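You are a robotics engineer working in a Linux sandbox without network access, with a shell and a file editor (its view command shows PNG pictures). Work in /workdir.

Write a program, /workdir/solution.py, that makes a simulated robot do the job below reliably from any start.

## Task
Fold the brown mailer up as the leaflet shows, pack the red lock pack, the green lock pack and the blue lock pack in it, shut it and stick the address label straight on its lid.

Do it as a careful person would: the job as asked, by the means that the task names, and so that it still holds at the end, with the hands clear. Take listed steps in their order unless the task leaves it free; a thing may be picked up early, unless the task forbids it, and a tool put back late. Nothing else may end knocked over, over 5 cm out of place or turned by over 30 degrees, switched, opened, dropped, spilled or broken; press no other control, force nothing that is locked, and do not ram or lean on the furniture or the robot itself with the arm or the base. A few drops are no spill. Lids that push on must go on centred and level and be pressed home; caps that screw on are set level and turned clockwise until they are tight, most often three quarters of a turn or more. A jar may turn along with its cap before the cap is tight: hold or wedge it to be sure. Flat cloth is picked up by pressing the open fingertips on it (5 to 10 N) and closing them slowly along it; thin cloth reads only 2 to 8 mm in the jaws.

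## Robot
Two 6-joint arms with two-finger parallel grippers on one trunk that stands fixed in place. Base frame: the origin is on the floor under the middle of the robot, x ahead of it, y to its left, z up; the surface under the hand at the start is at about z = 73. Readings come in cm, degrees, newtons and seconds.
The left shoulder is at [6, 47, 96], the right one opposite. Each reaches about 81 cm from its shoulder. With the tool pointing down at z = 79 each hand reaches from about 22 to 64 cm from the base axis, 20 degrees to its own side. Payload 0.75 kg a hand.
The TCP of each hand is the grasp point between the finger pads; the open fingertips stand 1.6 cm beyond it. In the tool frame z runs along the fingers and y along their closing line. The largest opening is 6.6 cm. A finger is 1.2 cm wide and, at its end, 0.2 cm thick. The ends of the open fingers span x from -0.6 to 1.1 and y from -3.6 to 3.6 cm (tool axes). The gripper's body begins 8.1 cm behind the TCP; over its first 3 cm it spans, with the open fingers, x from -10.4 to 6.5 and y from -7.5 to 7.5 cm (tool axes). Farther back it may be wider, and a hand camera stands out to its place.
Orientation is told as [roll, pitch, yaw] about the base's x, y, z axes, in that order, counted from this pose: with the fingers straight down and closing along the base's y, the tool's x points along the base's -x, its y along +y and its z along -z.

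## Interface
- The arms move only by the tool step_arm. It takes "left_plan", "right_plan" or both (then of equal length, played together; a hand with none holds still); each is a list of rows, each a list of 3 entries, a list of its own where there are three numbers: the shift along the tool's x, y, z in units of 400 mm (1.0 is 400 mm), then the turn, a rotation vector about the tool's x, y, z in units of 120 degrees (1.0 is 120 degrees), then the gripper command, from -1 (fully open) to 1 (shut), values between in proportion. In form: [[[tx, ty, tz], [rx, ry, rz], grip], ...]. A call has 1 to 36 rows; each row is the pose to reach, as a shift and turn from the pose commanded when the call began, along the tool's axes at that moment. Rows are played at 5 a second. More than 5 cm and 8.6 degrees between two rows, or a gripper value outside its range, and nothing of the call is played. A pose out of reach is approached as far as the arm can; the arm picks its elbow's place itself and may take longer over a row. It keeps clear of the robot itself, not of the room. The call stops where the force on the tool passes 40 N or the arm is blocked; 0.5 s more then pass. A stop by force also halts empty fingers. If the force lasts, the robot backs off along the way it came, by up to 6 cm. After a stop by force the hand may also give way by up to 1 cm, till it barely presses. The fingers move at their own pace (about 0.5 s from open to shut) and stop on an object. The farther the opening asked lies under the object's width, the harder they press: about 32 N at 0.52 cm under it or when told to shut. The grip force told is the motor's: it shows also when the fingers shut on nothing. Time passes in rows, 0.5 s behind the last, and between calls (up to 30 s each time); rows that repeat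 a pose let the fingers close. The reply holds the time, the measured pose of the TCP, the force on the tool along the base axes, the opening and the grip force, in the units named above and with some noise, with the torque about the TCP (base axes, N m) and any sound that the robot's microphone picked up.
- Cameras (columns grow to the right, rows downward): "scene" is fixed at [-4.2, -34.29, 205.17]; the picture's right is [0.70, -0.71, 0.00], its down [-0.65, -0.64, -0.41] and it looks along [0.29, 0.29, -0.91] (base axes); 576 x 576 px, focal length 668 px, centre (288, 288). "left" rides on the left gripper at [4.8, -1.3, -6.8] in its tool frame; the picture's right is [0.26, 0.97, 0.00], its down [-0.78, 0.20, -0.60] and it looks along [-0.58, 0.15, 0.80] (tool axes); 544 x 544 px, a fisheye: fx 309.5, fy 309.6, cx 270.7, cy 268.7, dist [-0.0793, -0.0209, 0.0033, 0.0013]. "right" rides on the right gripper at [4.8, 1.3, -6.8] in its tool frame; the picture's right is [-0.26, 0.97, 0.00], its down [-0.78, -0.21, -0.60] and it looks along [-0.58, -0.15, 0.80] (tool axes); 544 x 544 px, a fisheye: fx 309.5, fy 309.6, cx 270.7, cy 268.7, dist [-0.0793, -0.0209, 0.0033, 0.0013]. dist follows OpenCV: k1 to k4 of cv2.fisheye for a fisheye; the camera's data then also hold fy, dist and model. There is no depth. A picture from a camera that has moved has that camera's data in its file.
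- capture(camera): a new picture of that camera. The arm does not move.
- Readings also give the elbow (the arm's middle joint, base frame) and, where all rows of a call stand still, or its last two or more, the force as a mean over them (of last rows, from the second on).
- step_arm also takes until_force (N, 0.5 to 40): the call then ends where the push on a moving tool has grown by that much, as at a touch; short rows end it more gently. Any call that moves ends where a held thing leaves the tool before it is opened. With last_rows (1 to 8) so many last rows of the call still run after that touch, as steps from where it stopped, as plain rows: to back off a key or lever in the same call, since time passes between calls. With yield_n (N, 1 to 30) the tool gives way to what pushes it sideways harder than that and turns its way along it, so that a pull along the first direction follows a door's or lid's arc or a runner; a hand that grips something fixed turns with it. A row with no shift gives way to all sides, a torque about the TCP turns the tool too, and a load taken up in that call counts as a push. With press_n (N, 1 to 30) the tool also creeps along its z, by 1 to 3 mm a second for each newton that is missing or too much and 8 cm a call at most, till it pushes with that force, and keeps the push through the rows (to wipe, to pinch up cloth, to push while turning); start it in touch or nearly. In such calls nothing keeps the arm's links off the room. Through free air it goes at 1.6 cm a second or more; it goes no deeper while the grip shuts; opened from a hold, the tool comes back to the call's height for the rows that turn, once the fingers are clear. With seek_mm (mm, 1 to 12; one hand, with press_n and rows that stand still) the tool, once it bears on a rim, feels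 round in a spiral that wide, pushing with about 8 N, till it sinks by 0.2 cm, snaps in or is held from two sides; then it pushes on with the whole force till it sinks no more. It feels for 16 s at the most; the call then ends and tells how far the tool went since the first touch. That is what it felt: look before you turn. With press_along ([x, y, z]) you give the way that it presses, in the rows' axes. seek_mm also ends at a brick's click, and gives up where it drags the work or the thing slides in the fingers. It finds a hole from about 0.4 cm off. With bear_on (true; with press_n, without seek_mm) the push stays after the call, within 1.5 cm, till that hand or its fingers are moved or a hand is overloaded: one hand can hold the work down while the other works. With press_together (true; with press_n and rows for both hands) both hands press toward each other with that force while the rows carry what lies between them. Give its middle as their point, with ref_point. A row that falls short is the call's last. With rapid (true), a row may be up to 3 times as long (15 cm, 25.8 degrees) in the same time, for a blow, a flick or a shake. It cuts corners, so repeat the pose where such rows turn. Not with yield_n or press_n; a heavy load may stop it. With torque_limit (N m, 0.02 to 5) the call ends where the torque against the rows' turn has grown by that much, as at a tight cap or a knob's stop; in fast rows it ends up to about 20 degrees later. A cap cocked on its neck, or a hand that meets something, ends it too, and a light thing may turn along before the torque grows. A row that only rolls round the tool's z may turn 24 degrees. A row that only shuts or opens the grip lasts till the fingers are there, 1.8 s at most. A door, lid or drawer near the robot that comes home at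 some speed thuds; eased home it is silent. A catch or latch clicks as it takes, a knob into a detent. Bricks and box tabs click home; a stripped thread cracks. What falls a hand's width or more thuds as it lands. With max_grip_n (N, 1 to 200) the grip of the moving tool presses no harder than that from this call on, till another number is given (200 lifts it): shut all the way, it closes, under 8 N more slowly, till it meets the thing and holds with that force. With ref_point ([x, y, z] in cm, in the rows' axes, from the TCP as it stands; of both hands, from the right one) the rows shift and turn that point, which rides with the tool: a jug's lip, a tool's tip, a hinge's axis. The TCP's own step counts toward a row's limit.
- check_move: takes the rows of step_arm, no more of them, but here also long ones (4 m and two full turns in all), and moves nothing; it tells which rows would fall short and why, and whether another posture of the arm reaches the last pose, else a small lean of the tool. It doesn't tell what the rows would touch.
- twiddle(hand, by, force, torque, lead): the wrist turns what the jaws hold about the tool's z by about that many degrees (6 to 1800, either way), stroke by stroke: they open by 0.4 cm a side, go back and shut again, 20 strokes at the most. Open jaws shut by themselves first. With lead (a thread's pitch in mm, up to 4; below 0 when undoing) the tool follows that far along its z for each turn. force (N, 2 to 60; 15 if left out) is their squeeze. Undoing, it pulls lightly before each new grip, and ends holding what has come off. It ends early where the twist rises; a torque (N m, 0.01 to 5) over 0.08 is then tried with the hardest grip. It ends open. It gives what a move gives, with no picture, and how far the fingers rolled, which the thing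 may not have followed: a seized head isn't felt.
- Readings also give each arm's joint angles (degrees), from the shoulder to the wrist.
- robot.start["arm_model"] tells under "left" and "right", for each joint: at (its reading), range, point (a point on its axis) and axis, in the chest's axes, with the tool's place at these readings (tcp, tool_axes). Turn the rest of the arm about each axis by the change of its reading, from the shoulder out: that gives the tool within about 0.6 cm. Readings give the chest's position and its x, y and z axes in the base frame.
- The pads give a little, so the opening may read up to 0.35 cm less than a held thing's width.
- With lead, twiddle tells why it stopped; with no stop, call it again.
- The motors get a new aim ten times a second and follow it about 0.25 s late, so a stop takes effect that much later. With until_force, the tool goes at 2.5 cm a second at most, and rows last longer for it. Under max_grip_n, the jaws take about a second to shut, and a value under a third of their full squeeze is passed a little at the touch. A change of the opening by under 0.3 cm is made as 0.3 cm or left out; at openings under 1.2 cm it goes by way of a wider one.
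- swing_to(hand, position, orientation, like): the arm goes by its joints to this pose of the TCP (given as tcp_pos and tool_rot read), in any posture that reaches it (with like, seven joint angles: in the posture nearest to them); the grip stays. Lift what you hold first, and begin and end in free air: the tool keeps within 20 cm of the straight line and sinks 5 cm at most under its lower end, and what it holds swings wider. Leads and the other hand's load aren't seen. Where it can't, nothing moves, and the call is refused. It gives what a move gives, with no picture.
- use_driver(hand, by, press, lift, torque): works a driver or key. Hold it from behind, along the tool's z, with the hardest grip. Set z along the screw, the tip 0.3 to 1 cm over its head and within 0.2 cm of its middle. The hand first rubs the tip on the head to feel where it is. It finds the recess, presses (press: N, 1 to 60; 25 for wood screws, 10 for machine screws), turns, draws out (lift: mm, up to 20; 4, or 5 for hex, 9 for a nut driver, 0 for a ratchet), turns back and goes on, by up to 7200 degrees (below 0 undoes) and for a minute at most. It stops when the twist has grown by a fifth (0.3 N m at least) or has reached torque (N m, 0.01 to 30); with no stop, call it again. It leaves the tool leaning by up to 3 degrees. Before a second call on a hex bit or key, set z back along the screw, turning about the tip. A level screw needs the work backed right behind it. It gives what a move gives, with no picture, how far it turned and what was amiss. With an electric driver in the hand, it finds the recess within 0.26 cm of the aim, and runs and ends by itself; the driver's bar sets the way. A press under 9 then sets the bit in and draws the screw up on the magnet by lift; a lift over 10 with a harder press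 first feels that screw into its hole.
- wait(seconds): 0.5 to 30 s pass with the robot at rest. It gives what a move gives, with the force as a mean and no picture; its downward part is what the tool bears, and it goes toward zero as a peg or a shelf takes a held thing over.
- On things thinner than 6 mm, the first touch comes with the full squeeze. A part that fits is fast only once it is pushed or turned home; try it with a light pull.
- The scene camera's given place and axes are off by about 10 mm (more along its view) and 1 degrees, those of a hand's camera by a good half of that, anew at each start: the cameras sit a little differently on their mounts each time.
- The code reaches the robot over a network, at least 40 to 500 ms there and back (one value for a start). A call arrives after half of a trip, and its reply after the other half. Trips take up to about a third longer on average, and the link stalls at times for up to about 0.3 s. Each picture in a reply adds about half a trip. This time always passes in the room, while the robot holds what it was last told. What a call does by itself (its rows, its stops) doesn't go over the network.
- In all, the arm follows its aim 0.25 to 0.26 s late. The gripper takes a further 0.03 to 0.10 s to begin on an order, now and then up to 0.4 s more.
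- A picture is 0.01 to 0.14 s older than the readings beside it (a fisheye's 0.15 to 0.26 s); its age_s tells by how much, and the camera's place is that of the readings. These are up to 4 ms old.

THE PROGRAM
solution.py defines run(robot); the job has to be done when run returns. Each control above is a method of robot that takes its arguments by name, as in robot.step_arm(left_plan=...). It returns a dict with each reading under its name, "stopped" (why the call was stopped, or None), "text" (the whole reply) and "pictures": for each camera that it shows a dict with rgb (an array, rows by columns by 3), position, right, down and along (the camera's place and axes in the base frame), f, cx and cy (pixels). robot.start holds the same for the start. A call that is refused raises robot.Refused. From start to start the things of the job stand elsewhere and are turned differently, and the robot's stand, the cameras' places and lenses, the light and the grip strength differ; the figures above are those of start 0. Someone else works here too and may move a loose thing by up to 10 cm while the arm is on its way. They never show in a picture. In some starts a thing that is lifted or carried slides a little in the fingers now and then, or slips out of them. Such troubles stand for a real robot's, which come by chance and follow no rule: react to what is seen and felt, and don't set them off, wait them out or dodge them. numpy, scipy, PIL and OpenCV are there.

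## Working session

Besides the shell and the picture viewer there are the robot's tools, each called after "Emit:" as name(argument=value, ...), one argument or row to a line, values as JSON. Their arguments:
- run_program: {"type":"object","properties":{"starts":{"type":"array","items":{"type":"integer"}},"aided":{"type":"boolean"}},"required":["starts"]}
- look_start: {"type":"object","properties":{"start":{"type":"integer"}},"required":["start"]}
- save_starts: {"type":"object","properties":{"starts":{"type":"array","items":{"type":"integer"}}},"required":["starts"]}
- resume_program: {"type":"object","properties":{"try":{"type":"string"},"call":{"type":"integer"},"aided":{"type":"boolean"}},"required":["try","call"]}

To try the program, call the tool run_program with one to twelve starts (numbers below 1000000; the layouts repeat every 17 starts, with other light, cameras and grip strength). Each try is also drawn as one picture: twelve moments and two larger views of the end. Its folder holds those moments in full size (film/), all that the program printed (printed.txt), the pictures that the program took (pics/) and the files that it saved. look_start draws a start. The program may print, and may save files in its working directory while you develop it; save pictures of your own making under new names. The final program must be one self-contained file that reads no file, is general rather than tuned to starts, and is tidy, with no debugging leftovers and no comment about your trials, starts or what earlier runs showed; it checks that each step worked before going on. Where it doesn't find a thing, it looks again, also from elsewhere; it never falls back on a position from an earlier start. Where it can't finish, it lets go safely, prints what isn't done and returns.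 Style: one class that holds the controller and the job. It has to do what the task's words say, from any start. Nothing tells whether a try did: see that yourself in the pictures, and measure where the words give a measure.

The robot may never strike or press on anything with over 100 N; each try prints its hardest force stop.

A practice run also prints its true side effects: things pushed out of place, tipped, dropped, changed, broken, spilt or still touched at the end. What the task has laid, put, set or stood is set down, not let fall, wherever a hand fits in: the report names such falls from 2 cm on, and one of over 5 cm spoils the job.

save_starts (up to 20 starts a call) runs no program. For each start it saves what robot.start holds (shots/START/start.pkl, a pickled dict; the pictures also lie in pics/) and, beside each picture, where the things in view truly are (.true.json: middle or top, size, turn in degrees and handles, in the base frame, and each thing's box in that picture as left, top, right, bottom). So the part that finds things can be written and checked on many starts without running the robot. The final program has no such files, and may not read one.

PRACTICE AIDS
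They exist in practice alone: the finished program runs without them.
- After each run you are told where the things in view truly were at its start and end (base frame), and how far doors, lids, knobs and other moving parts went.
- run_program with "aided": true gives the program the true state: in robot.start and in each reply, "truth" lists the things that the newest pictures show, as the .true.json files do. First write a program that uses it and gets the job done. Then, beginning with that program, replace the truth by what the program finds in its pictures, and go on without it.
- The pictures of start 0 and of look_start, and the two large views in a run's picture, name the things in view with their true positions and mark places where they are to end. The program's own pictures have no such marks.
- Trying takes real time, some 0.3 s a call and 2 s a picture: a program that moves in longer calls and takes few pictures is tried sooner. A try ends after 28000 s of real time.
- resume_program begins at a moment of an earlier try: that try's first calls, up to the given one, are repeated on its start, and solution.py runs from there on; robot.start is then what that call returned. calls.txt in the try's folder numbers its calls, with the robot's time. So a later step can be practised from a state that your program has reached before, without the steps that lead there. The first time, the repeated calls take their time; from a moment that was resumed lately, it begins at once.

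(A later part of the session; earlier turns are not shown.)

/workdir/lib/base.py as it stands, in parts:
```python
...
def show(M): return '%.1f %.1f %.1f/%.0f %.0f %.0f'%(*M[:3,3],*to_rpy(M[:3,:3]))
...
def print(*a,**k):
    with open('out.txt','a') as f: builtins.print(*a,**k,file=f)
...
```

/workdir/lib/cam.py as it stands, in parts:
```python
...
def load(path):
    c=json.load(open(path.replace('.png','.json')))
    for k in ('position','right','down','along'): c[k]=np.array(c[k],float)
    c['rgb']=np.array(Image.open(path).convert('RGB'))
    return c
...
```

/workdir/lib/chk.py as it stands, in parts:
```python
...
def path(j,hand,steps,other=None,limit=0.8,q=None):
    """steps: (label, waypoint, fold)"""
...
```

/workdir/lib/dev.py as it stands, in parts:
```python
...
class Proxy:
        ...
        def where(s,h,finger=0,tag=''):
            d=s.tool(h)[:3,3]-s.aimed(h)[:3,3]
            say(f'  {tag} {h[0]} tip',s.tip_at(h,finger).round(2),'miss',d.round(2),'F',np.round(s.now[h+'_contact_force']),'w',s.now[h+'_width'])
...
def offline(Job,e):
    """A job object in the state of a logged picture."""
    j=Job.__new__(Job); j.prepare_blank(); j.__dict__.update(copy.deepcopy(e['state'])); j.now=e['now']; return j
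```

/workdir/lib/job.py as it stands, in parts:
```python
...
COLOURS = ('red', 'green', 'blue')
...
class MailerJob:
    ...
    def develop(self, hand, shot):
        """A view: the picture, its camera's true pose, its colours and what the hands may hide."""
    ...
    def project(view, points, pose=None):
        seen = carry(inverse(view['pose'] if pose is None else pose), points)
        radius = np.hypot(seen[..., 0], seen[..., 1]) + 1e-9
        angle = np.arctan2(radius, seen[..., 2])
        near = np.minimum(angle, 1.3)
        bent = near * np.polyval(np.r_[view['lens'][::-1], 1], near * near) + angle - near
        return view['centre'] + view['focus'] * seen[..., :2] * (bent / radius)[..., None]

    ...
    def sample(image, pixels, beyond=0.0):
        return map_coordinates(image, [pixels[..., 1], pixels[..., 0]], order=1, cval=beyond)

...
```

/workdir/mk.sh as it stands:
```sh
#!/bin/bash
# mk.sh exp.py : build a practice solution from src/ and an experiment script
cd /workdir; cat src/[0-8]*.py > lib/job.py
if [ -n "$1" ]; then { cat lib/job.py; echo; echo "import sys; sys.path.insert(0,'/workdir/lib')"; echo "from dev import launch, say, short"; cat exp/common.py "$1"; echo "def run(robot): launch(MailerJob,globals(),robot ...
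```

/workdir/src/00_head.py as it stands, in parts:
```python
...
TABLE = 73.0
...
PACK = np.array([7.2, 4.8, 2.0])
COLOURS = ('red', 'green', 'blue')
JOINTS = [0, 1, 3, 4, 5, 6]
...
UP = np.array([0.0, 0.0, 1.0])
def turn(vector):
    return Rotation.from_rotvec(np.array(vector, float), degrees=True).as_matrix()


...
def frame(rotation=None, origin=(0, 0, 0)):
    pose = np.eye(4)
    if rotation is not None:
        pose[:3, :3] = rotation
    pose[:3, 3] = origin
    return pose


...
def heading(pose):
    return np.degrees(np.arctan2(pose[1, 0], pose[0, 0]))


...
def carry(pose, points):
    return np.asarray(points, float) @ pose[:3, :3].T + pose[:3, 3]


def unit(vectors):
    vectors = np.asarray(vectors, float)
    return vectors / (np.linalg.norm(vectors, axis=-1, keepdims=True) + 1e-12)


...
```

View /workdir/tmp/a.png

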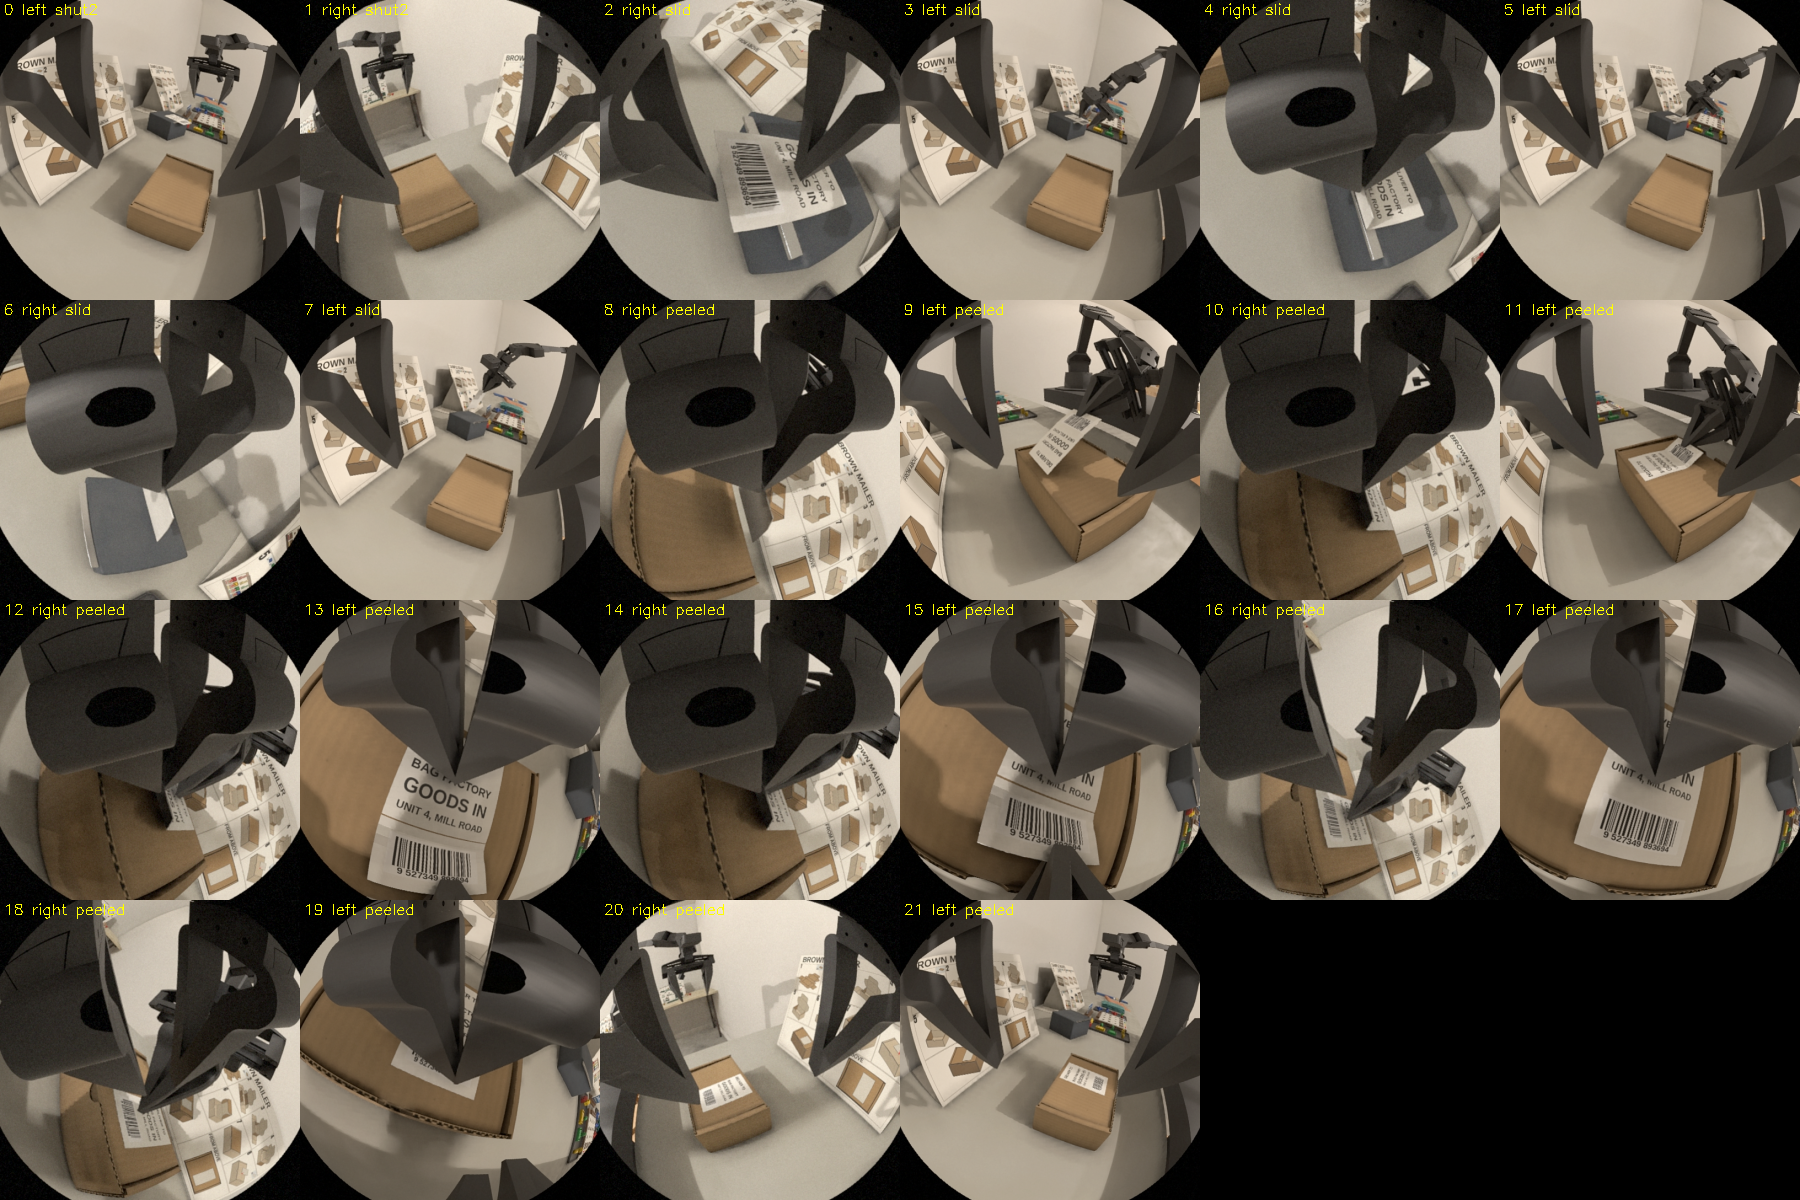

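```bash
cd /workdir && cat > tmp/leafs.py <<'EOF'
import json,cv2,numpy as np
T=[]
for s in range(17):
    im=cv2.imread(f'shots/{s}/pics/000_scene.png')
    c=im[170:480,376:576]; c=cv2.resize(c,(300,465),interpolation=cv2.INTER_CUBIC); cv2.putText(c,str(s),(5,20),0,0.7,(0,255,255),2); T.append(c)
while len(T)%6: T.append(T[0]*0)
cv2.imwrite('tmp/a.png',np.vstack([np.hstack(T[i:i+6]) for i in range(0,len(T),6)]))
EOF
python3 tmp/leafs.py; head -c 1500 shots/0/pics/000_scene.true.json
```

```text
{"time_s": 0.0, "things": [{"name": "brown mailer", "centre": [25.6, -6.6, 73.1], "size": [18.6, 11.8, 0.3], "yaw": -99.0, "tilt": 0, "foot_top_z": [73.0, 73.3], "box": [252, 328, 354, 429]}, {"name": "red lock pack", "centre": [24.1, 25.1, 74.0], "size": [4.8, 7.2, 2.0], "yaw": -94.0, "tilt": 0, "foot_top_z": [73.0, 75.0], "box": [172, 263, 213, 301]}, {"name": "brown mailer inside", "top": [26.0, -6.7, 73.3], "size": [14.2, 9.1], "yaw": -99.0}, {"name": "green lock pack", "centre": [34.4, 27.2, 74.0], "size": [4.8, 7.2, 2.0], "yaw": 88.0, "tilt": 0, "foot_top_z": [73.0, 75.0], "box": [202, 228, 241, 265]}, {"name": "blue lock pack", "centre": [49.9, 16.1, 74.0], "size": [4.8, 7.2, 2.0], "yaw": -44.0, "tilt": 0, "foot_top_z": [73.0, 75.0], "box": [295, 218, 318, 250]}, {"name": "address label", "centre": [45.3, -35.6, 80.5], "size": [6.0, 9.0, 0.0], "yaw": -74.0, "tilt": 0, "foot_top_z": [80.4, 80.6], "box": [461, 374, 510, 430]}, {"name": "brown mailer right back ear", "centre": [32.6, -19.5, 73.1], "handles": [[31.9, -21.5, 73.1]], "moves": "turns", "axis": [-0.99, 0.15, 0.0], "pivot": [33.2, -16.9, 73.1], "now": 0.0, "shut_open": [90.0, 0.0], "box": [354, 380, 387, 417]}, {"name": "brown mailer back wall", "centre": [34.5, -8.0, 73.1], "moves": "turns", "axis": [-0.15, -0.99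, 0.0], "pivot": [31.4, -7.5, 73.1], "now": -0.0, "shut_open": [90.0, 0.0], "box": [299, 313, 377, 397]}, {"name": "brown mailer right outer wall", "centre": [23.6, -19.0, 73.1], "moves": "turns", "axi
```

View /workdir/tmp/a.png

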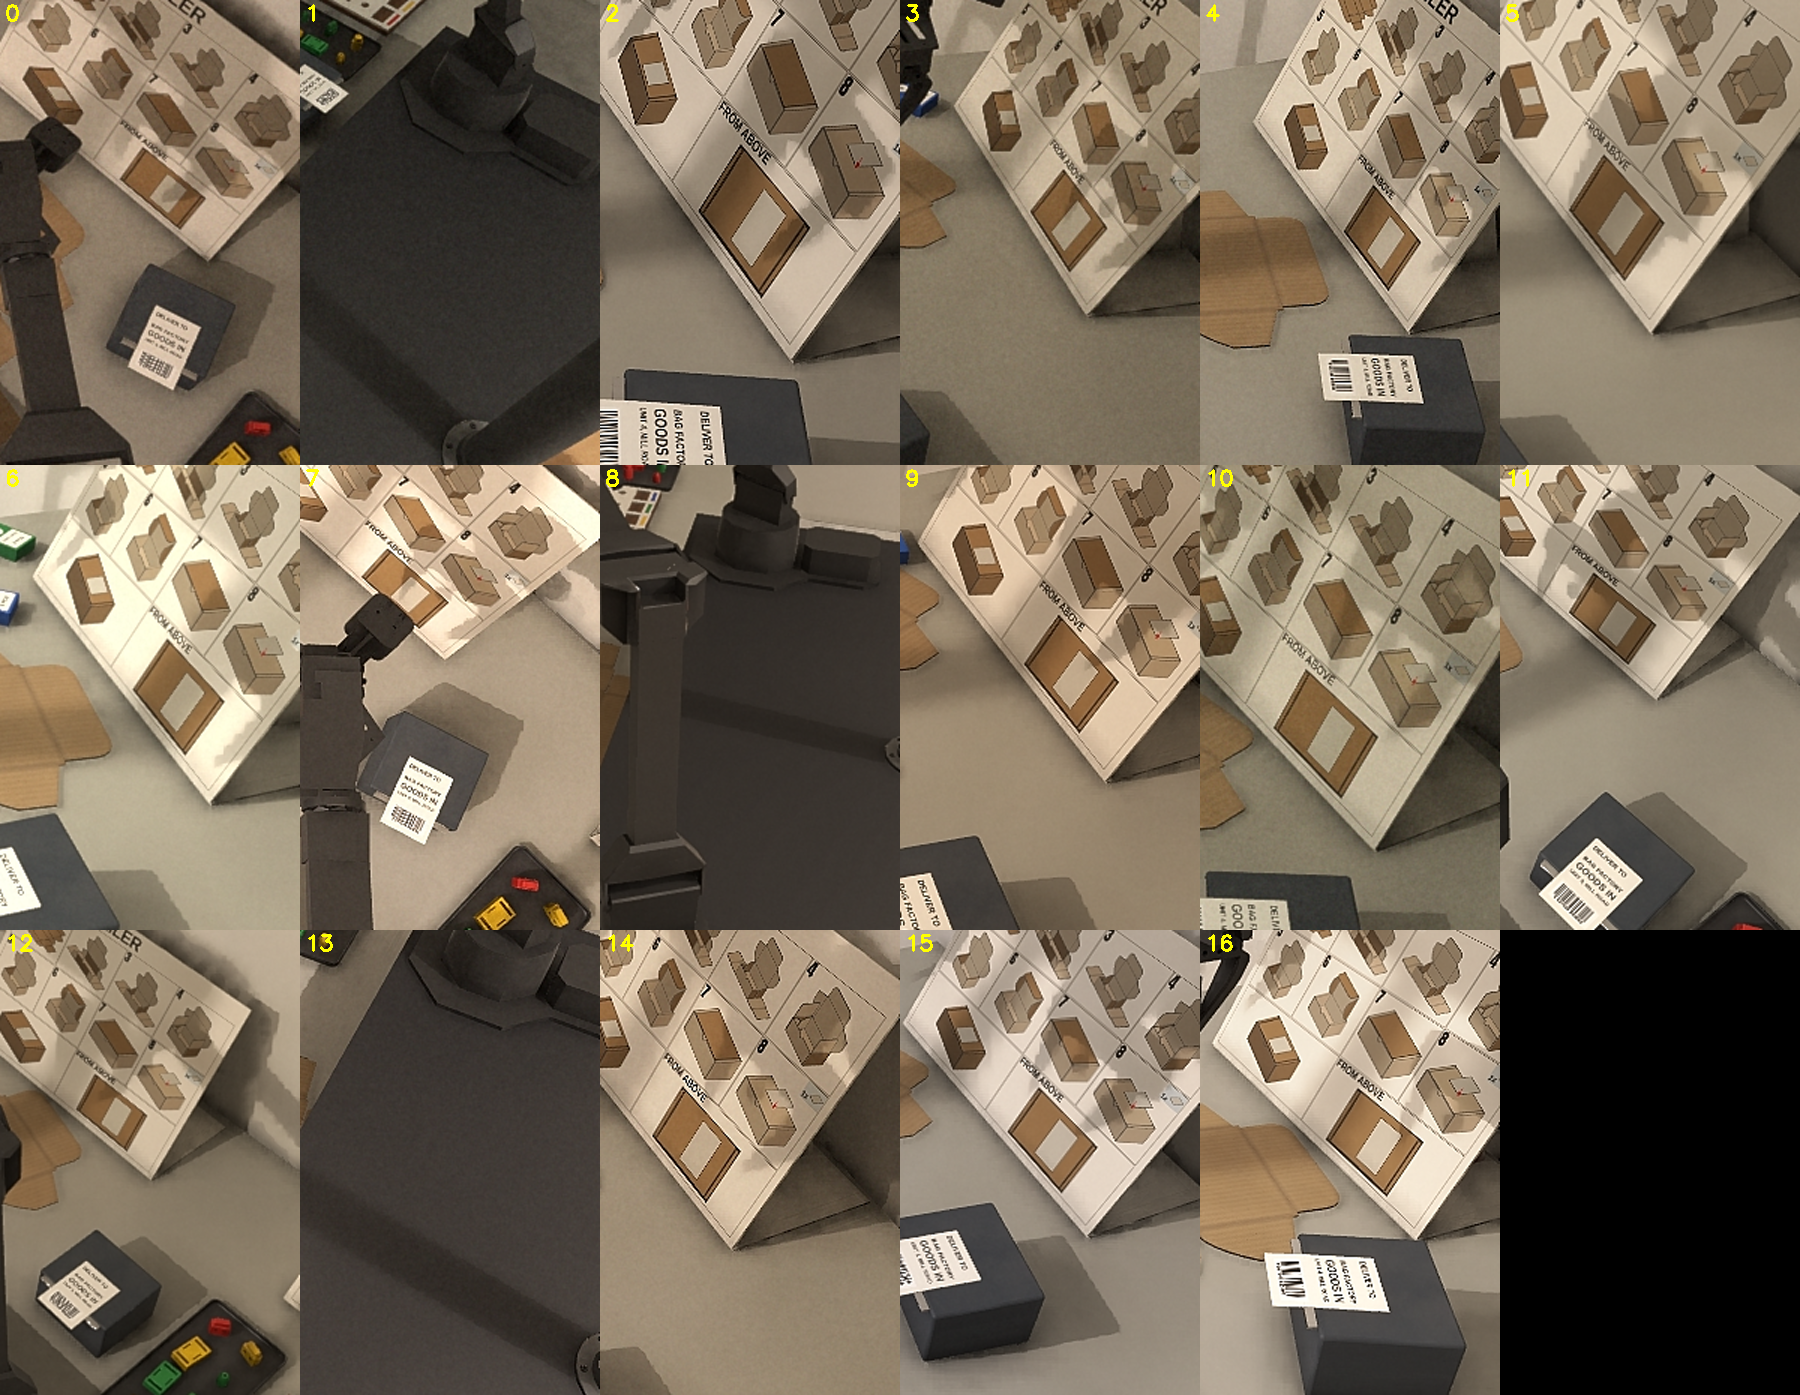

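```bash
cd /workdir && cat lib/chk.py tmp/p13.py tmp/p15.py; cat lib/view.py; cat o.sh; ls runs | tail -70 | tr '\n' ' '; du -sh runs
```

```text
"""Offline reach and clearance checks."""
import sys; sys.path.insert(0,'/workdir/lib')
import numpy as np, importlib, job, dev, view
from job import *
np.set_printoptions(precision=1,suppress=True,linewidth=200)
def make(x=28,y=-4.5,yaw=0,run=26):
    j=dev.offline(MailerJob,view.log(run)[0]); j.box=on_table(x,y,yaw); j.fold=dict.fromkeys(NAMES,0.0); j.line=y; return j
def panel_points(j):
    g=np.argwhere(j.panel_map[::6,::6]>=0); idx=j.panel_map[::6,::6][g[:,0],g[:,1]].astype(int)
    return idx,np.c_[g*6/20-32,np.full(len(g),0.15)]
def hulls(w): return [ConvexHull(b).equations for b in MailerJob.hand_blocks(w)]
BN=['f+','s+','f-','s-','rail','fish','d405','wrist']
def clear(j,pose,w,fold,box=None,limit=1.0):
    idx,P=panel_points(j); W=j.placed(j.panel_poses(j.box if box is None else box,fold),idx,P); T=carry(inverse(pose),W); out={}
    for n,H in zip(BN,hulls(w)):
        d=(T@H[:,:3].T+H[:,3]).max(1)-0.15
        for k in np.unique(idx[d<limit]):
            out[f"{n}:{NAMES[k].replace('right ','R').replace('left ','L')}"]=round(float(d[idx==k].min()),1)
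    return out
def hand_gap(a,wa,b,wb):
    pts=[]
    for B in MailerJob.hand_blocks(wa):
        s=np.linspace(0,1,6)[:,None,None,None]; pts.append((B[:,None]*s+B[None]*(1-s)).reshape(-1,3))
    T=carry(inverse(b)@a,np.concatenate(pts))
    return min((T@H[:,:3].T+H[:,3]).max(1).min() for H in hulls(wb))
def path(j,hand,steps,other=None,limit=0.8,q=None):
    """steps: (label, waypoint, fold)"""
    last=j.home(hand)[0]
    if q is None: q=j.solve(hand,last,np.array([45,15,85,0,80,45.0]))
    for label,(pose,w,*_),fold in steps:
        q=j.solve(hand,pose)
        last=pose; d,a=apart(j.forward(hand,q),pose)
        B=np.concatenate(j.hand_blocks(w)); P=carry(pose,B)
        plat=np.maximum(P[:,0]-18,P[:,2]-83.7).min()
        print(f"{label:>8} reach {d+a/5:.1f} q {q.round().astype(int)} table {P[B[:,2]<0,2].min()-73:.1f} plat {plat:.1f} xmax {P[:,0].max():.0f}",
              f"hands {hand_gap(pose,w,other[0],other[1]):.1f}" if other else '',clear(j,pose,w,{**j.fold,**fold},limit=limit))
    return q
_C={}
def cloud(j,folds,skip=()):
    idx,P=panel_points(j); keep=~np.isin(idx,[NAMES.index(n) for n in skip])
    W=np.concatenate([j.placed(j.panel_poses(j.box,{**j.fold,**f}),idx[keep],P[keep]) for f in folds])
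    return W[W[:,2]>73.6]
def gap(W,pose,w):
    w=round(w,1)
    if w not in _C: _C[w]=hulls(w)
    T=carry(inverse(pose),W); T=T[(np.abs(T[:,1])<11)&(T[:,2]<4)&(T[:,0]<9)]
    return min((T@H[:,:3].T+H[:,3]).max(1).min() for H in _C[w])-0.15 if len(T) else 9
def low(pose,w):
    B=np.concatenate(MailerJob.hand_blocks(w)); return carry(pose,B[B[:,2]<0])[:,2].min()-73
import sys; sys.path.insert(0,'/workdir/lib')
from chk import *
import json,glob,pickle
for t in view.log(68)[0]['truth']:
    if 'label' in t['name']: print(t)
LAB=[]
for s in range(17):
    for f in glob.glob(f'/workdir/shots/{s}/pics/*scene.true.json'):
        J=json.load(open(f)); J=J if isinstance(J,list) else J['things']
        l=[t for t in J if t['name']=='address label'][0]; LAB.append((*l['centre'][:2],l['yaw']+90))
pickle.dump(LAB,open('/workdir/tmp/labels.pkl','wb'))
def CL(j,h,y,z,lean,w,f): return j.tip(h,[-0.8,y,z],[lean,np.interp(lean,[0,25],[-14,-8]),0],w,f)
j=make(38,8)
def pts(w):
    s=np.linspace(0,1,5)[:,None,None,None]
    return np.concatenate([(B[:,None]*s+B[None]*(1-s)).reshape(-1,3) for B in j.hand_blocks(w)])
PT=pts(6.6)
C=[]
for x in (33,36,39):
  for y in (2,4,6,8,10,12,14):
    for yaw in (-24,-12,0,12,24):
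        j.box=on_table(x,y,yaw)
        st=max(j.strain('right',CL(j,'right',*p)[0]) for p in [(23.3,1,52,6.6,-1),(5.6,6.7,-10,0.4,1),(8.5,1.2,0,0.9,1),(9,8.3,30,6.6,-1)])
        st2=j.strain('left',j.tip('left',[0.5,9,3],[0,6,180],0.9)[0]); st3=j.strain('left',j.tip('left',[-2.5,9,3],[0,-15,0],0.9)[0])
        C.append((x,y,yaw,st,st2,st3,np.concatenate([carry(CL(j,'right',yy,1,52,6.6,-1)[0],PT) for yy in (23.3,20)])))
for yaw in (-24,-12,0,12,24): print(yaw,[[f'{c[3]:.1f}/{c[4]:.1f}/{c[5]:.1f}' for c in C if c[2]==yaw and c[0]==x and c[1]>=8] for x in (33,39)])
for s,l in enumerate(LAB):
    F=on_table(*l)@frame(None,[3.9,0,0]); R=[]
    for c in C:
        P=carry(inverse(F),c[6]); g=np.maximum(np.abs(P[:,:2]).max(1)-6,P[:,2]-7.5).min()
        if c[3]<0.2 and g>1.5: R.append((abs(c[2])/12+abs(c[0]-37)/6+c[1]/8,c[:3],round(g,1)))
    print(s,l,len(R),sorted(R)[:1])
import sys; sys.path.insert(0,'/workdir/lib')
from chk import *
import pickle
j=make(33,2,0,85); L=pickle.load(open('/workdir/tmp/labels.pkl','rb'))
print(j.chain['right']['limits'], j.chain['right']['points'], j.chain['right']['tool'][:3,3])
def wp(place,pt,tilt,head,flip,w=3):
    # hand axis: heading head, tilt down; jaws in the vertical plane
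    R=turn([0,0,head])@turn([0,-(90-tilt),0])@turn([0,0,90*flip])@DOWN
    return place@frame(R,np.array(pt)-R@[0.25,0,1.6])
def rep(pose,w=3):
    q=j.solve('right',pose); d,a=apart(j.forward('right',q),pose); B=np.concatenate(j.hand_blocks(w)); P=carry(pose,B)
    pts=np.concatenate([(b[:,None]*s+b[None]*(1-s)).reshape(-1,3) for b in j.hand_blocks(w) for s in np.linspace(0,1,6)]); P=carry(pose,pts)
    return f"r{d+a/5:4.1f} p{np.maximum(P[:,0]-18,P[:,2]-83.7).min():5.1f} q{q.round().astype(int)}"
for x,y,yaw in [L[i] for i in (1,3,14,5,10,8,4,13)]:
    pl=on_table(x,y,yaw); print(x,y,yaw)
    for tilt,head in ((45,0),(60,0),(68,0),(15,70)):
        print('  ',tilt,head,*[rep(wp(pl,[-3.3,0,7.5],tilt,head,f)) for f in (1,-1)],sep=' | ')
for bx,by,yaw in ((33,2,0),(38,-5,0),(40,-8,20),(36,-3,45)):
    pl=on_table(bx,by,yaw); print('box',bx,by,yaw)
    for tilt,head in ((30,0),(45,0),(60,0),(15,70)):
        print('  ',tilt,head,*[rep(wp(pl,[-3.3,-2.3,7.0],tilt,head,f)) for f in (1,-1)],sep=' | ')
import pickle,sys,glob,numpy as np,cv2
from PIL import Image, ImageDraw
def rundir(n=None):
    return sorted(glob.glob('/workdir/runs/*'))[-1] if n is None else glob.glob(f'/workdir/runs/{int(n):03d}_*')[0]
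def log(n=None): return pickle.load(open(rundir(n)+'/log.pkl','rb'))
def sheet(ims,cols=4,size=None,names=None,out='/workdir/tmp/a.png'):
    size=size or 1600//cols
    t=[]
    for i,im in enumerate(ims):
        sc=size/max(im.shape[:2])
        a=cv2.resize(np.ascontiguousarray(im),None,fx=sc,fy=sc,interpolation=cv2.INTER_AREA if sc<1 else cv2.INTER_CUBIC)
        c=np.zeros((size if im.shape[0]>=im.shape[1] else a.shape[0],size,3),np.uint8); c[:min(size,a.shape[0]),:min(size,a.shape[1])]=a[:size,:size]
        cv2.putText(c,str(names[i] if names else i),(3,14),0,0.5,(255,255,0),1); t.append(c)
    H=max(x.shape[0] for x in t); t=[np.pad(x,((0,H-x.shape[0]),(0,0),(0,0))) for x in t]
    while len(t)%cols: t.append(np.zeros_like(t[0]))
    Image.fromarray(np.vstack([np.hstack(t[i:i+cols]) for i in range(0,len(t),cols)])).save(out)
def up(e,gamma=1):
    im=e['pic']['rgb']; im=im if e['cam']=='scene' else im[::-1,::-1]
    return im if gamma==1 else (255*(im/255.)**gamma).astype(np.uint8)
if __name__=='__main__':
    a=sys.argv[1:]
    L=log(None if not a or a[0]=='-' else a[0])
    idx=eval(a[1]) if len(a)>1 else range(len(L))
    cols=int(a[2]) if len(a)>2 else 4
    size=int(a[3]) if len(a)>3 else None
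    sheet([up(L[i],0.75) for i in idx],cols,size,names=[f"{i} {L[i]['cam']} {L[i]['tag']}" for i in idx])
#!/bin/bash
d=$(ls -d /workdir/runs/* | tail -1); cat $d/out.txt; tail -n 8 $d/printed.txt
021_start4 022_start4 023_start4 024_start4 025_start4 026_start4 027_start4 028_start4 029_start4 030_start4 031_start4 032_start4 033_start4 034_start4 035_start4 036_start4 037_start4 038_start4 039_start4 040_start4 041_start4 042_start4 043_start4 044_start4 045_start4 046_start4 047_start4 048_start4 049_start4 050_start4 051_start4 052_start4 053_start4 054_start4 055_start4 056_start4 057_start4 058_start4 059_start4 060_start4 061_start4 062_start4 063_start4 064_start4 065_start4 066_start4 067_start4 068_start4 069_start4 070_start4 071_start4 072_start4 073_start4 074_start4 075_start4 076_start4 077_start4 078_start4 079_start4 080_start4 081_start4 082_start4 083_start4 084_start4 085_start4 086_start4 087_start4 088_start4 089_start4 090_start4 1.7G	runs
```

```bash
cd /workdir && cat > tmp/lay.py <<'EOF'
import json,sys,pickle,numpy as np
sys.path.insert(0,'lib'); from job import *
L=pickle.load(open('tmp/labels.pkl','rb'))
for s in range(17):
    T={}
    for c in('scene','left','right'):
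        for t in json.load(open(f'shots/{s}/pics/000_{c}.true.json'))['things']: T[t['name']]=t
    P={c:T.get(c+' lock pack') for c in COLOURS}; m=T.get('brown mailer')
    l=L[s]
    print(s,'box',m and (m['centre'][:2],m['yaw']+90),[p and (*p['centre'],p['yaw']) for p in P.values()],'label',l)
EOF
python3 tmp/lay.py
```

```text
0 box ([25.6, -6.6], -9.0) [(24.1, 25.1, 74.0, -94.0), (34.4, 27.2, 74.0, 88.0), (49.9, 16.1, 74.0, -44.0)] label (45.3, -35.6, 16.0)
1 box ([25.8, 3.1], 21.0) [(43.1, 15.8, 74.3, -174.0), (31.3, 27.7, 74.0, -151.0), (52.3, 27.6, 74.0, 166.0)] label (26.6, -35.8, -3.0)
2 box ([23.6, -4.7], -2.0) [(39.2, 19.4, 74.0, 15.0), (52.0, 22.0, 74.0, -85.0), (35.9, 28.6, 74.0, 105.0)] label (46.4, -33.5, -22.0)
3 box ([27.2, -11.1], 22.0) [(32.1, 10.9, 74.0, -111.0), (29.3, 20.9, 74.0, -160.0), (56.6, 13.8, 74.0, 39.0)] label (27.4, -43.7, 16.0)
4 box ([28.7, -3.6], -13.0) [(26.3, 26.7, 74.0, -96.0), (37.5, 25.1, 74.0, 89.0), (45.9, 14.7, 74.0, -88.0)] label (49.5, -35.0, -21.0)
5 box ([25.8, 4.2], 18.0) [(28.0, 29.5, 74.0, -87.0), (39.0, 31.0, 74.0, 113.0), (47.7, 21.5, 74.2, 121.0)] label (33.9, -33.8, 9.0)
6 box ([27.4, -3.2], -6.0) [(33.2, 27.2, 74.0, -103.0), (59.7, 28.5, 74.0, 35.0), (52.0, 14.5, 74.0, 54.0)] label (33.4, -31.8, 0.0)
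7 box ([30.5, -5.2], 37.0) [(28.2, 18.0, 74.0, -102.0), (46.4, 23.3, 74.0, -79.0), (50.7, 10.7, 74.3, -58.0)] label (43.7, -37.4, 19.0)
8 box ([29.6, -7.0], -1.0) [(31.5, 23.4, 74.0, -171.0), (64.4, 24.0, 74.0, 76.0), (48.1, 14.5, 74.0, -61.0)] label (43.5, -35.4, 22.0)
9 box ([30.3, 0.9], 22.0) [(32.4, 25.9, 74.0, 6.0), (50.2, 15.8, 74.3, -3.0), (57.0, 16.5, 74.2, 172.0)] label (33.4, -36.6, -7.0)
10 box ([30.3, -12.0], 10.0) [(28.2, 17.7, 74.0, -17.0), (41.7, 15.7, 74.0, 69.0), (63.7, 17.7, 74.0, 58.0)] label (40.3, -37.2, -31.0)
11 box ([26.7, 9.0], -14.0) [(53.2, 19.1, 74.2, 119.0), (26.2, 32.0, 74.2, 172.0), (58.5, 31.7, 74.0, -86.0)] label (35.4, -33.2, 5.0)
12 box ([31.1, -2.3], -17.0) [(29.9, 26.5, 74.0, 97.0), (40.9, 25.3, 74.0, 15.0), (52.4, 18.4, 74.0, 173.0)] label (33.6, -37.1, -1.0)
13 box ([23.9, -6.0], 8.0) [(21.3, 22.8, 74.0, 13.0), (31.2, 22.1, 74.0, -74.0), (40.6, 22.2, 74.0, -93.0)] label (49.8, -33.9, -34.0)
14 box ([25.6, -6.1], -9.0) [(46.1, 10.2, 74.0, -59.0), (41.0, 20.6, 74.0, 20.0), (57.6, 19.9, 74.0, 50.0)] label (30.1, -41.3, 4.0)
15 box ([31.3, -6.9], 22.0) [(26.6, 17.4, 74.2, 4.0), (45.6, 18.6, 74.0, 179.0), (56.3, 17.9, 74.0, 160.0)] label (40.1, -35.3, -9.0)
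16 box ([30.2, -8.4], -6.0) [(26.3, 25.1, 74.0, 130.0), (51.6, 20.4, 74.0, 109.0), (37.6, 21.4, 74.0, 167.0)] label (44.9, -34.2, -23.0)
```

```bash
cd /workdir && python3 - <<'EOF'
s=open('src/25_things.py').read()
s=s.rstrip('\n')+'''

    def spot_label(self, view):
        """Roughly where a view shows the white label on the dark top of its feeder, or None."""
        xs, ys = np.arange(10, 70, 0.25), np.arange(-62, -12, 0.25)
        grid = np.stack(np.meshgrid(xs, ys, TABLE + FEEDER[2], indexing='ij'), -1)[:, :, 0]
        pixels = self.project(view, grid)
        light = np.where(self.sample(view['hidden'], pixels, 1) > 0.5, np.nan, self.sample(view['light'], pixels))
        light = light.astype(np.float32)
        sides = [[(x, s * 2.6, x, s * 4.2) for x in np.linspace(-1, 4, 6)] for s in (1, -1)]
        sides += [[(4.0, y, x, y) for y in (-2.2, 0, 2.2) for x in (5.5, 8)],
                  [(x, y, 5.5, y) for x in (-4.1, -1.5) for y in (-2.6, 0, 2.6)]]
        best, most = None, 0.45
        for yaw in range(-75, 76, 5):
            def at(x, y):
                a, b = np.round(4 * turn([0, 0, yaw])[:2, :2] @ [x, y]).astype(int) + 40
                return light[a:a + len(xs) - 80, b:b + len(ys) - 80]

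            score = np.min([np.mean([np.minimum(at(*p[:2]) - at(*p[2:]), 1.5) for p in side], 0) for side in sides], 0)
            score = gaussian_filter(np.nan_to_num(score), 1)
            if score.max() > most:
                a, b = np.unravel_index(score.argmax(), score.shape)
                best, most = frame(turn([0, 0, yaw]), grid[a + 40, b + 40]), score.max()
        return best

    def fit_label(self, view, pose, spread, reaches=(12, 8, 5, 3)):
        """Fit the label's pose to its edges (spread: how unsure its turn and shift are); None if they don't show."""
        ends = LABEL / 2 * [[1, 1, 0], [-1, 1, 0], [-1, -1, 0], [1, -1, 0], [1, 1, 0]]
        rim = np.concatenate([np.linspace(a, b, 17)[1:-1] for a, b in zip(ends, ends[1:])])
        outward = np.repeat([[0, 1, 0], [-1, 0, 0], [0, -1, 0], [1, 0, 0]], 15, 0)

        def moved(x):
            return pose @ frame(turn(x[:3] * spread[:3]), x[3:] * spread[3:])

        def misses(x):
            miss = ((self.project(view, carry(moved(x), rim)) - edge) * normal).sum(1)
            return np.r_[miss * found / scale, x]

        x, spread = np.zeros(6), np.array(spread, float)
        for reach in reaches:
            pixels, ahead, beside = (self.project(view, carry(moved(x), rim + 0.1 * step))
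                                     for step in (0, np.cross(UP, outward), outward))
            normal = unit(ahead - pixels)[:, ::-1] * [1, -1]
            normal *= np.sign(((beside - pixels) * normal).sum(1))[:, None]
            steps = np.arange(-reach - 3, reach + 3.1, 0.5)
            line = pixels[:, None] + steps[:, None] * normal[:, None]
            white = self.sample(view['light'], line) - 0.7 * self.sample(view['card'], line)
            drop = np.minimum(white[:, :-12] - white[:, 12:], white[:, 3:-9] - white[:, 9:-3])
            drop *= (white[:, :-12] > np.percentile(white[:, 0], 75) - 0.45) * (self.sample(view['hidden'], line, 1) < 0.5)[:, 6:-6]
            best = (drop * (1 - 0.4 * (steps[6:-6] / reach) ** 2)).argmax(1)
            edge, found = pixels + steps[6:-6][best][:, None] * normal, drop[np.arange(len(rim)), best] > 0.1
            scale = max(1.0, reach / 4)
            x = least_squares(misses, x, loss='cauchy').x
        good = (found & (np.abs(misses(x)[:-6]) < 1.5)).reshape(4, 15).sum(1)
        return moved(x) if good.sum() >= 22 and min(good[0], good[2], max(good[1], good[3])) >= 4 else None
'''
open('src/25_things.py','w').write(s)
s=open('src/00_head.py').read()
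s=s.replace("COLOURS =","LABEL = np.array([9.0, 6.0, 0.0])\nFEEDER = np.array([12.0, 12.0, 7.5])\nCOLOURS =")
open('src/00_head.py','w').write(s)
EOF
./mk.sh; cat > tmp/t1.py <<'EOF'
import sys; sys.path.insert(0,'/workdir/lib')
from chk import *
import time
for r in (86,90):
  for i,e in enumerate(view.log(r)):
    if e['cam']=='scene': continue
    l=[t for t in e['truth'] or [] if t['name']=='address label']
    if not l: continue
    l=l[0]; j=dev.offline(MailerJob,e); v=j.develop(e['cam'],e['pic']); t=time.time()
    p=j.spot_label(v); t=time.time()-t
    T=frame(turn([0,0,l['yaw']+90]),l['centre'])
    f=lambda p: None if p is None else np.r_[p[:3,3]-T[:3,3],heading(p)-heading(T)].round(2).tolist()
    print(r,i,e['cam'],l['centre'],l['tilt'],f(p),'fit',f(j.fit_label(v,T@frame(turn([0,0,2]),[.3,.3,0]) if p is None else p,[0,0,5,1,1,0.3])),round(t,1))
EOF
python3 tmp/t1.py
```

```text
86 0 right [49.5, -35.0, 80.5] 0 [0.5, 0.0, 0.0, 1.0] fit [-0.22, 0.36, 0.9, -0.57] 0.0
86 1 right [49.5, -35.0, 80.5] 0 [0.5, 0.25, 0.0, -4.0] fit [0.15, 0.39, 0.42, -0.66] 0.1
86 2 right [49.5, -35.0, 80.5] 0 None fit [0.07, 0.33, 0.35, -0.67] 0.0
86 3 right [49.5, -35.0, 80.5] 0 [0.5, 0.25, 0.0, -4.0] fit [0.3, 0.08, 0.45, -0.71] 0.1
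86 4 right [49.5, -35.0, 80.5] 0 None fit [0.24, 0.45, 0.28, -1.05] 0.1
86 5 right [49.5, -35.0, 80.5] 0 None fit [0.23, 0.01, 0.51, -0.58] 0.1
86 6 left [49.5, -35.0, 80.5] 0 None fit [-1.46, 5.59, 1.75, 1.09] 0.1
90 0 left [49.5, -35.0, 80.5] 0 [0.25, -1.0, 0.0, -4.0] fit [-0.96, 5.78, 1.95, -3.27] 0.1
90 1 right [49.5, -35.0, 80.5] 0 None fit None 0.0
90 2 right [49.5, -35.0, 80.5] 0 None fit [0.49, 0.06, 0.35, -0.75] 0.1
90 3 left [49.5, -35.0, 80.5] 0 None fit None 0.0
90 4 right [49.8, -35.0, 82.0] 5 None fit None 0.0
90 5 left [49.8, -35.0, 82.0] 5 None fit [1.85, -0.43, -1.28, 0.66] 0.0
90 6 right [51.8, -36.0, 87.7] 68 None fit None 0.0
90 7 left [51.8, -36.0, 87.7] 68 None fit None 0.0
90 8 right [41.0, -1.0, 83.2] 37 None fit None 0.0
90 9 left [41.0, -1.0, 83.2] 37 None fit None 0.0
90 10 right [40.5, -1.3, 80.2] 3 None fit None 0.0
90 11 left [40.5, -1.3, 80.2] 3 None fit [0.44, 0.78, -0.08, 0.02] 0.0
90 12 right [40.5, -1.3, 80.2] 2 None fit None 0.0
90 13 left [40.5, -1.3, 80.2] 2 None fit [-0.51, 0.22, -0.47, 0.55] 0.1
90 14 right [40.4, -1.2, 80.1] 2 None fit None 0.0
90 15 left [40.4, -1.2, 80.1] 2 None fit None 0.0
90 16 right [40.2, -1.2, 79.5] 2 None fit None 0.0
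90 17 left [40.2, -1.2, 79.5] 2 None fit [0.11, 0.13, 0.1, -0.12] 0.0
90 18 right [40.3, -1.3, 79.4] 2 None fit None 0.0
90 19 left [40.3, -1.3, 79.4] 2 None fit None 0.0
90 20 right [40.3, -1.3, 79.4] 2 None fit [0.27, -0.18, 0.62, 1.32] 0.0
90 21 left [40.3, -1.3, 79.4] 2 None fit [0.08, 0.65, 0.52, -1.49] 0.1
```

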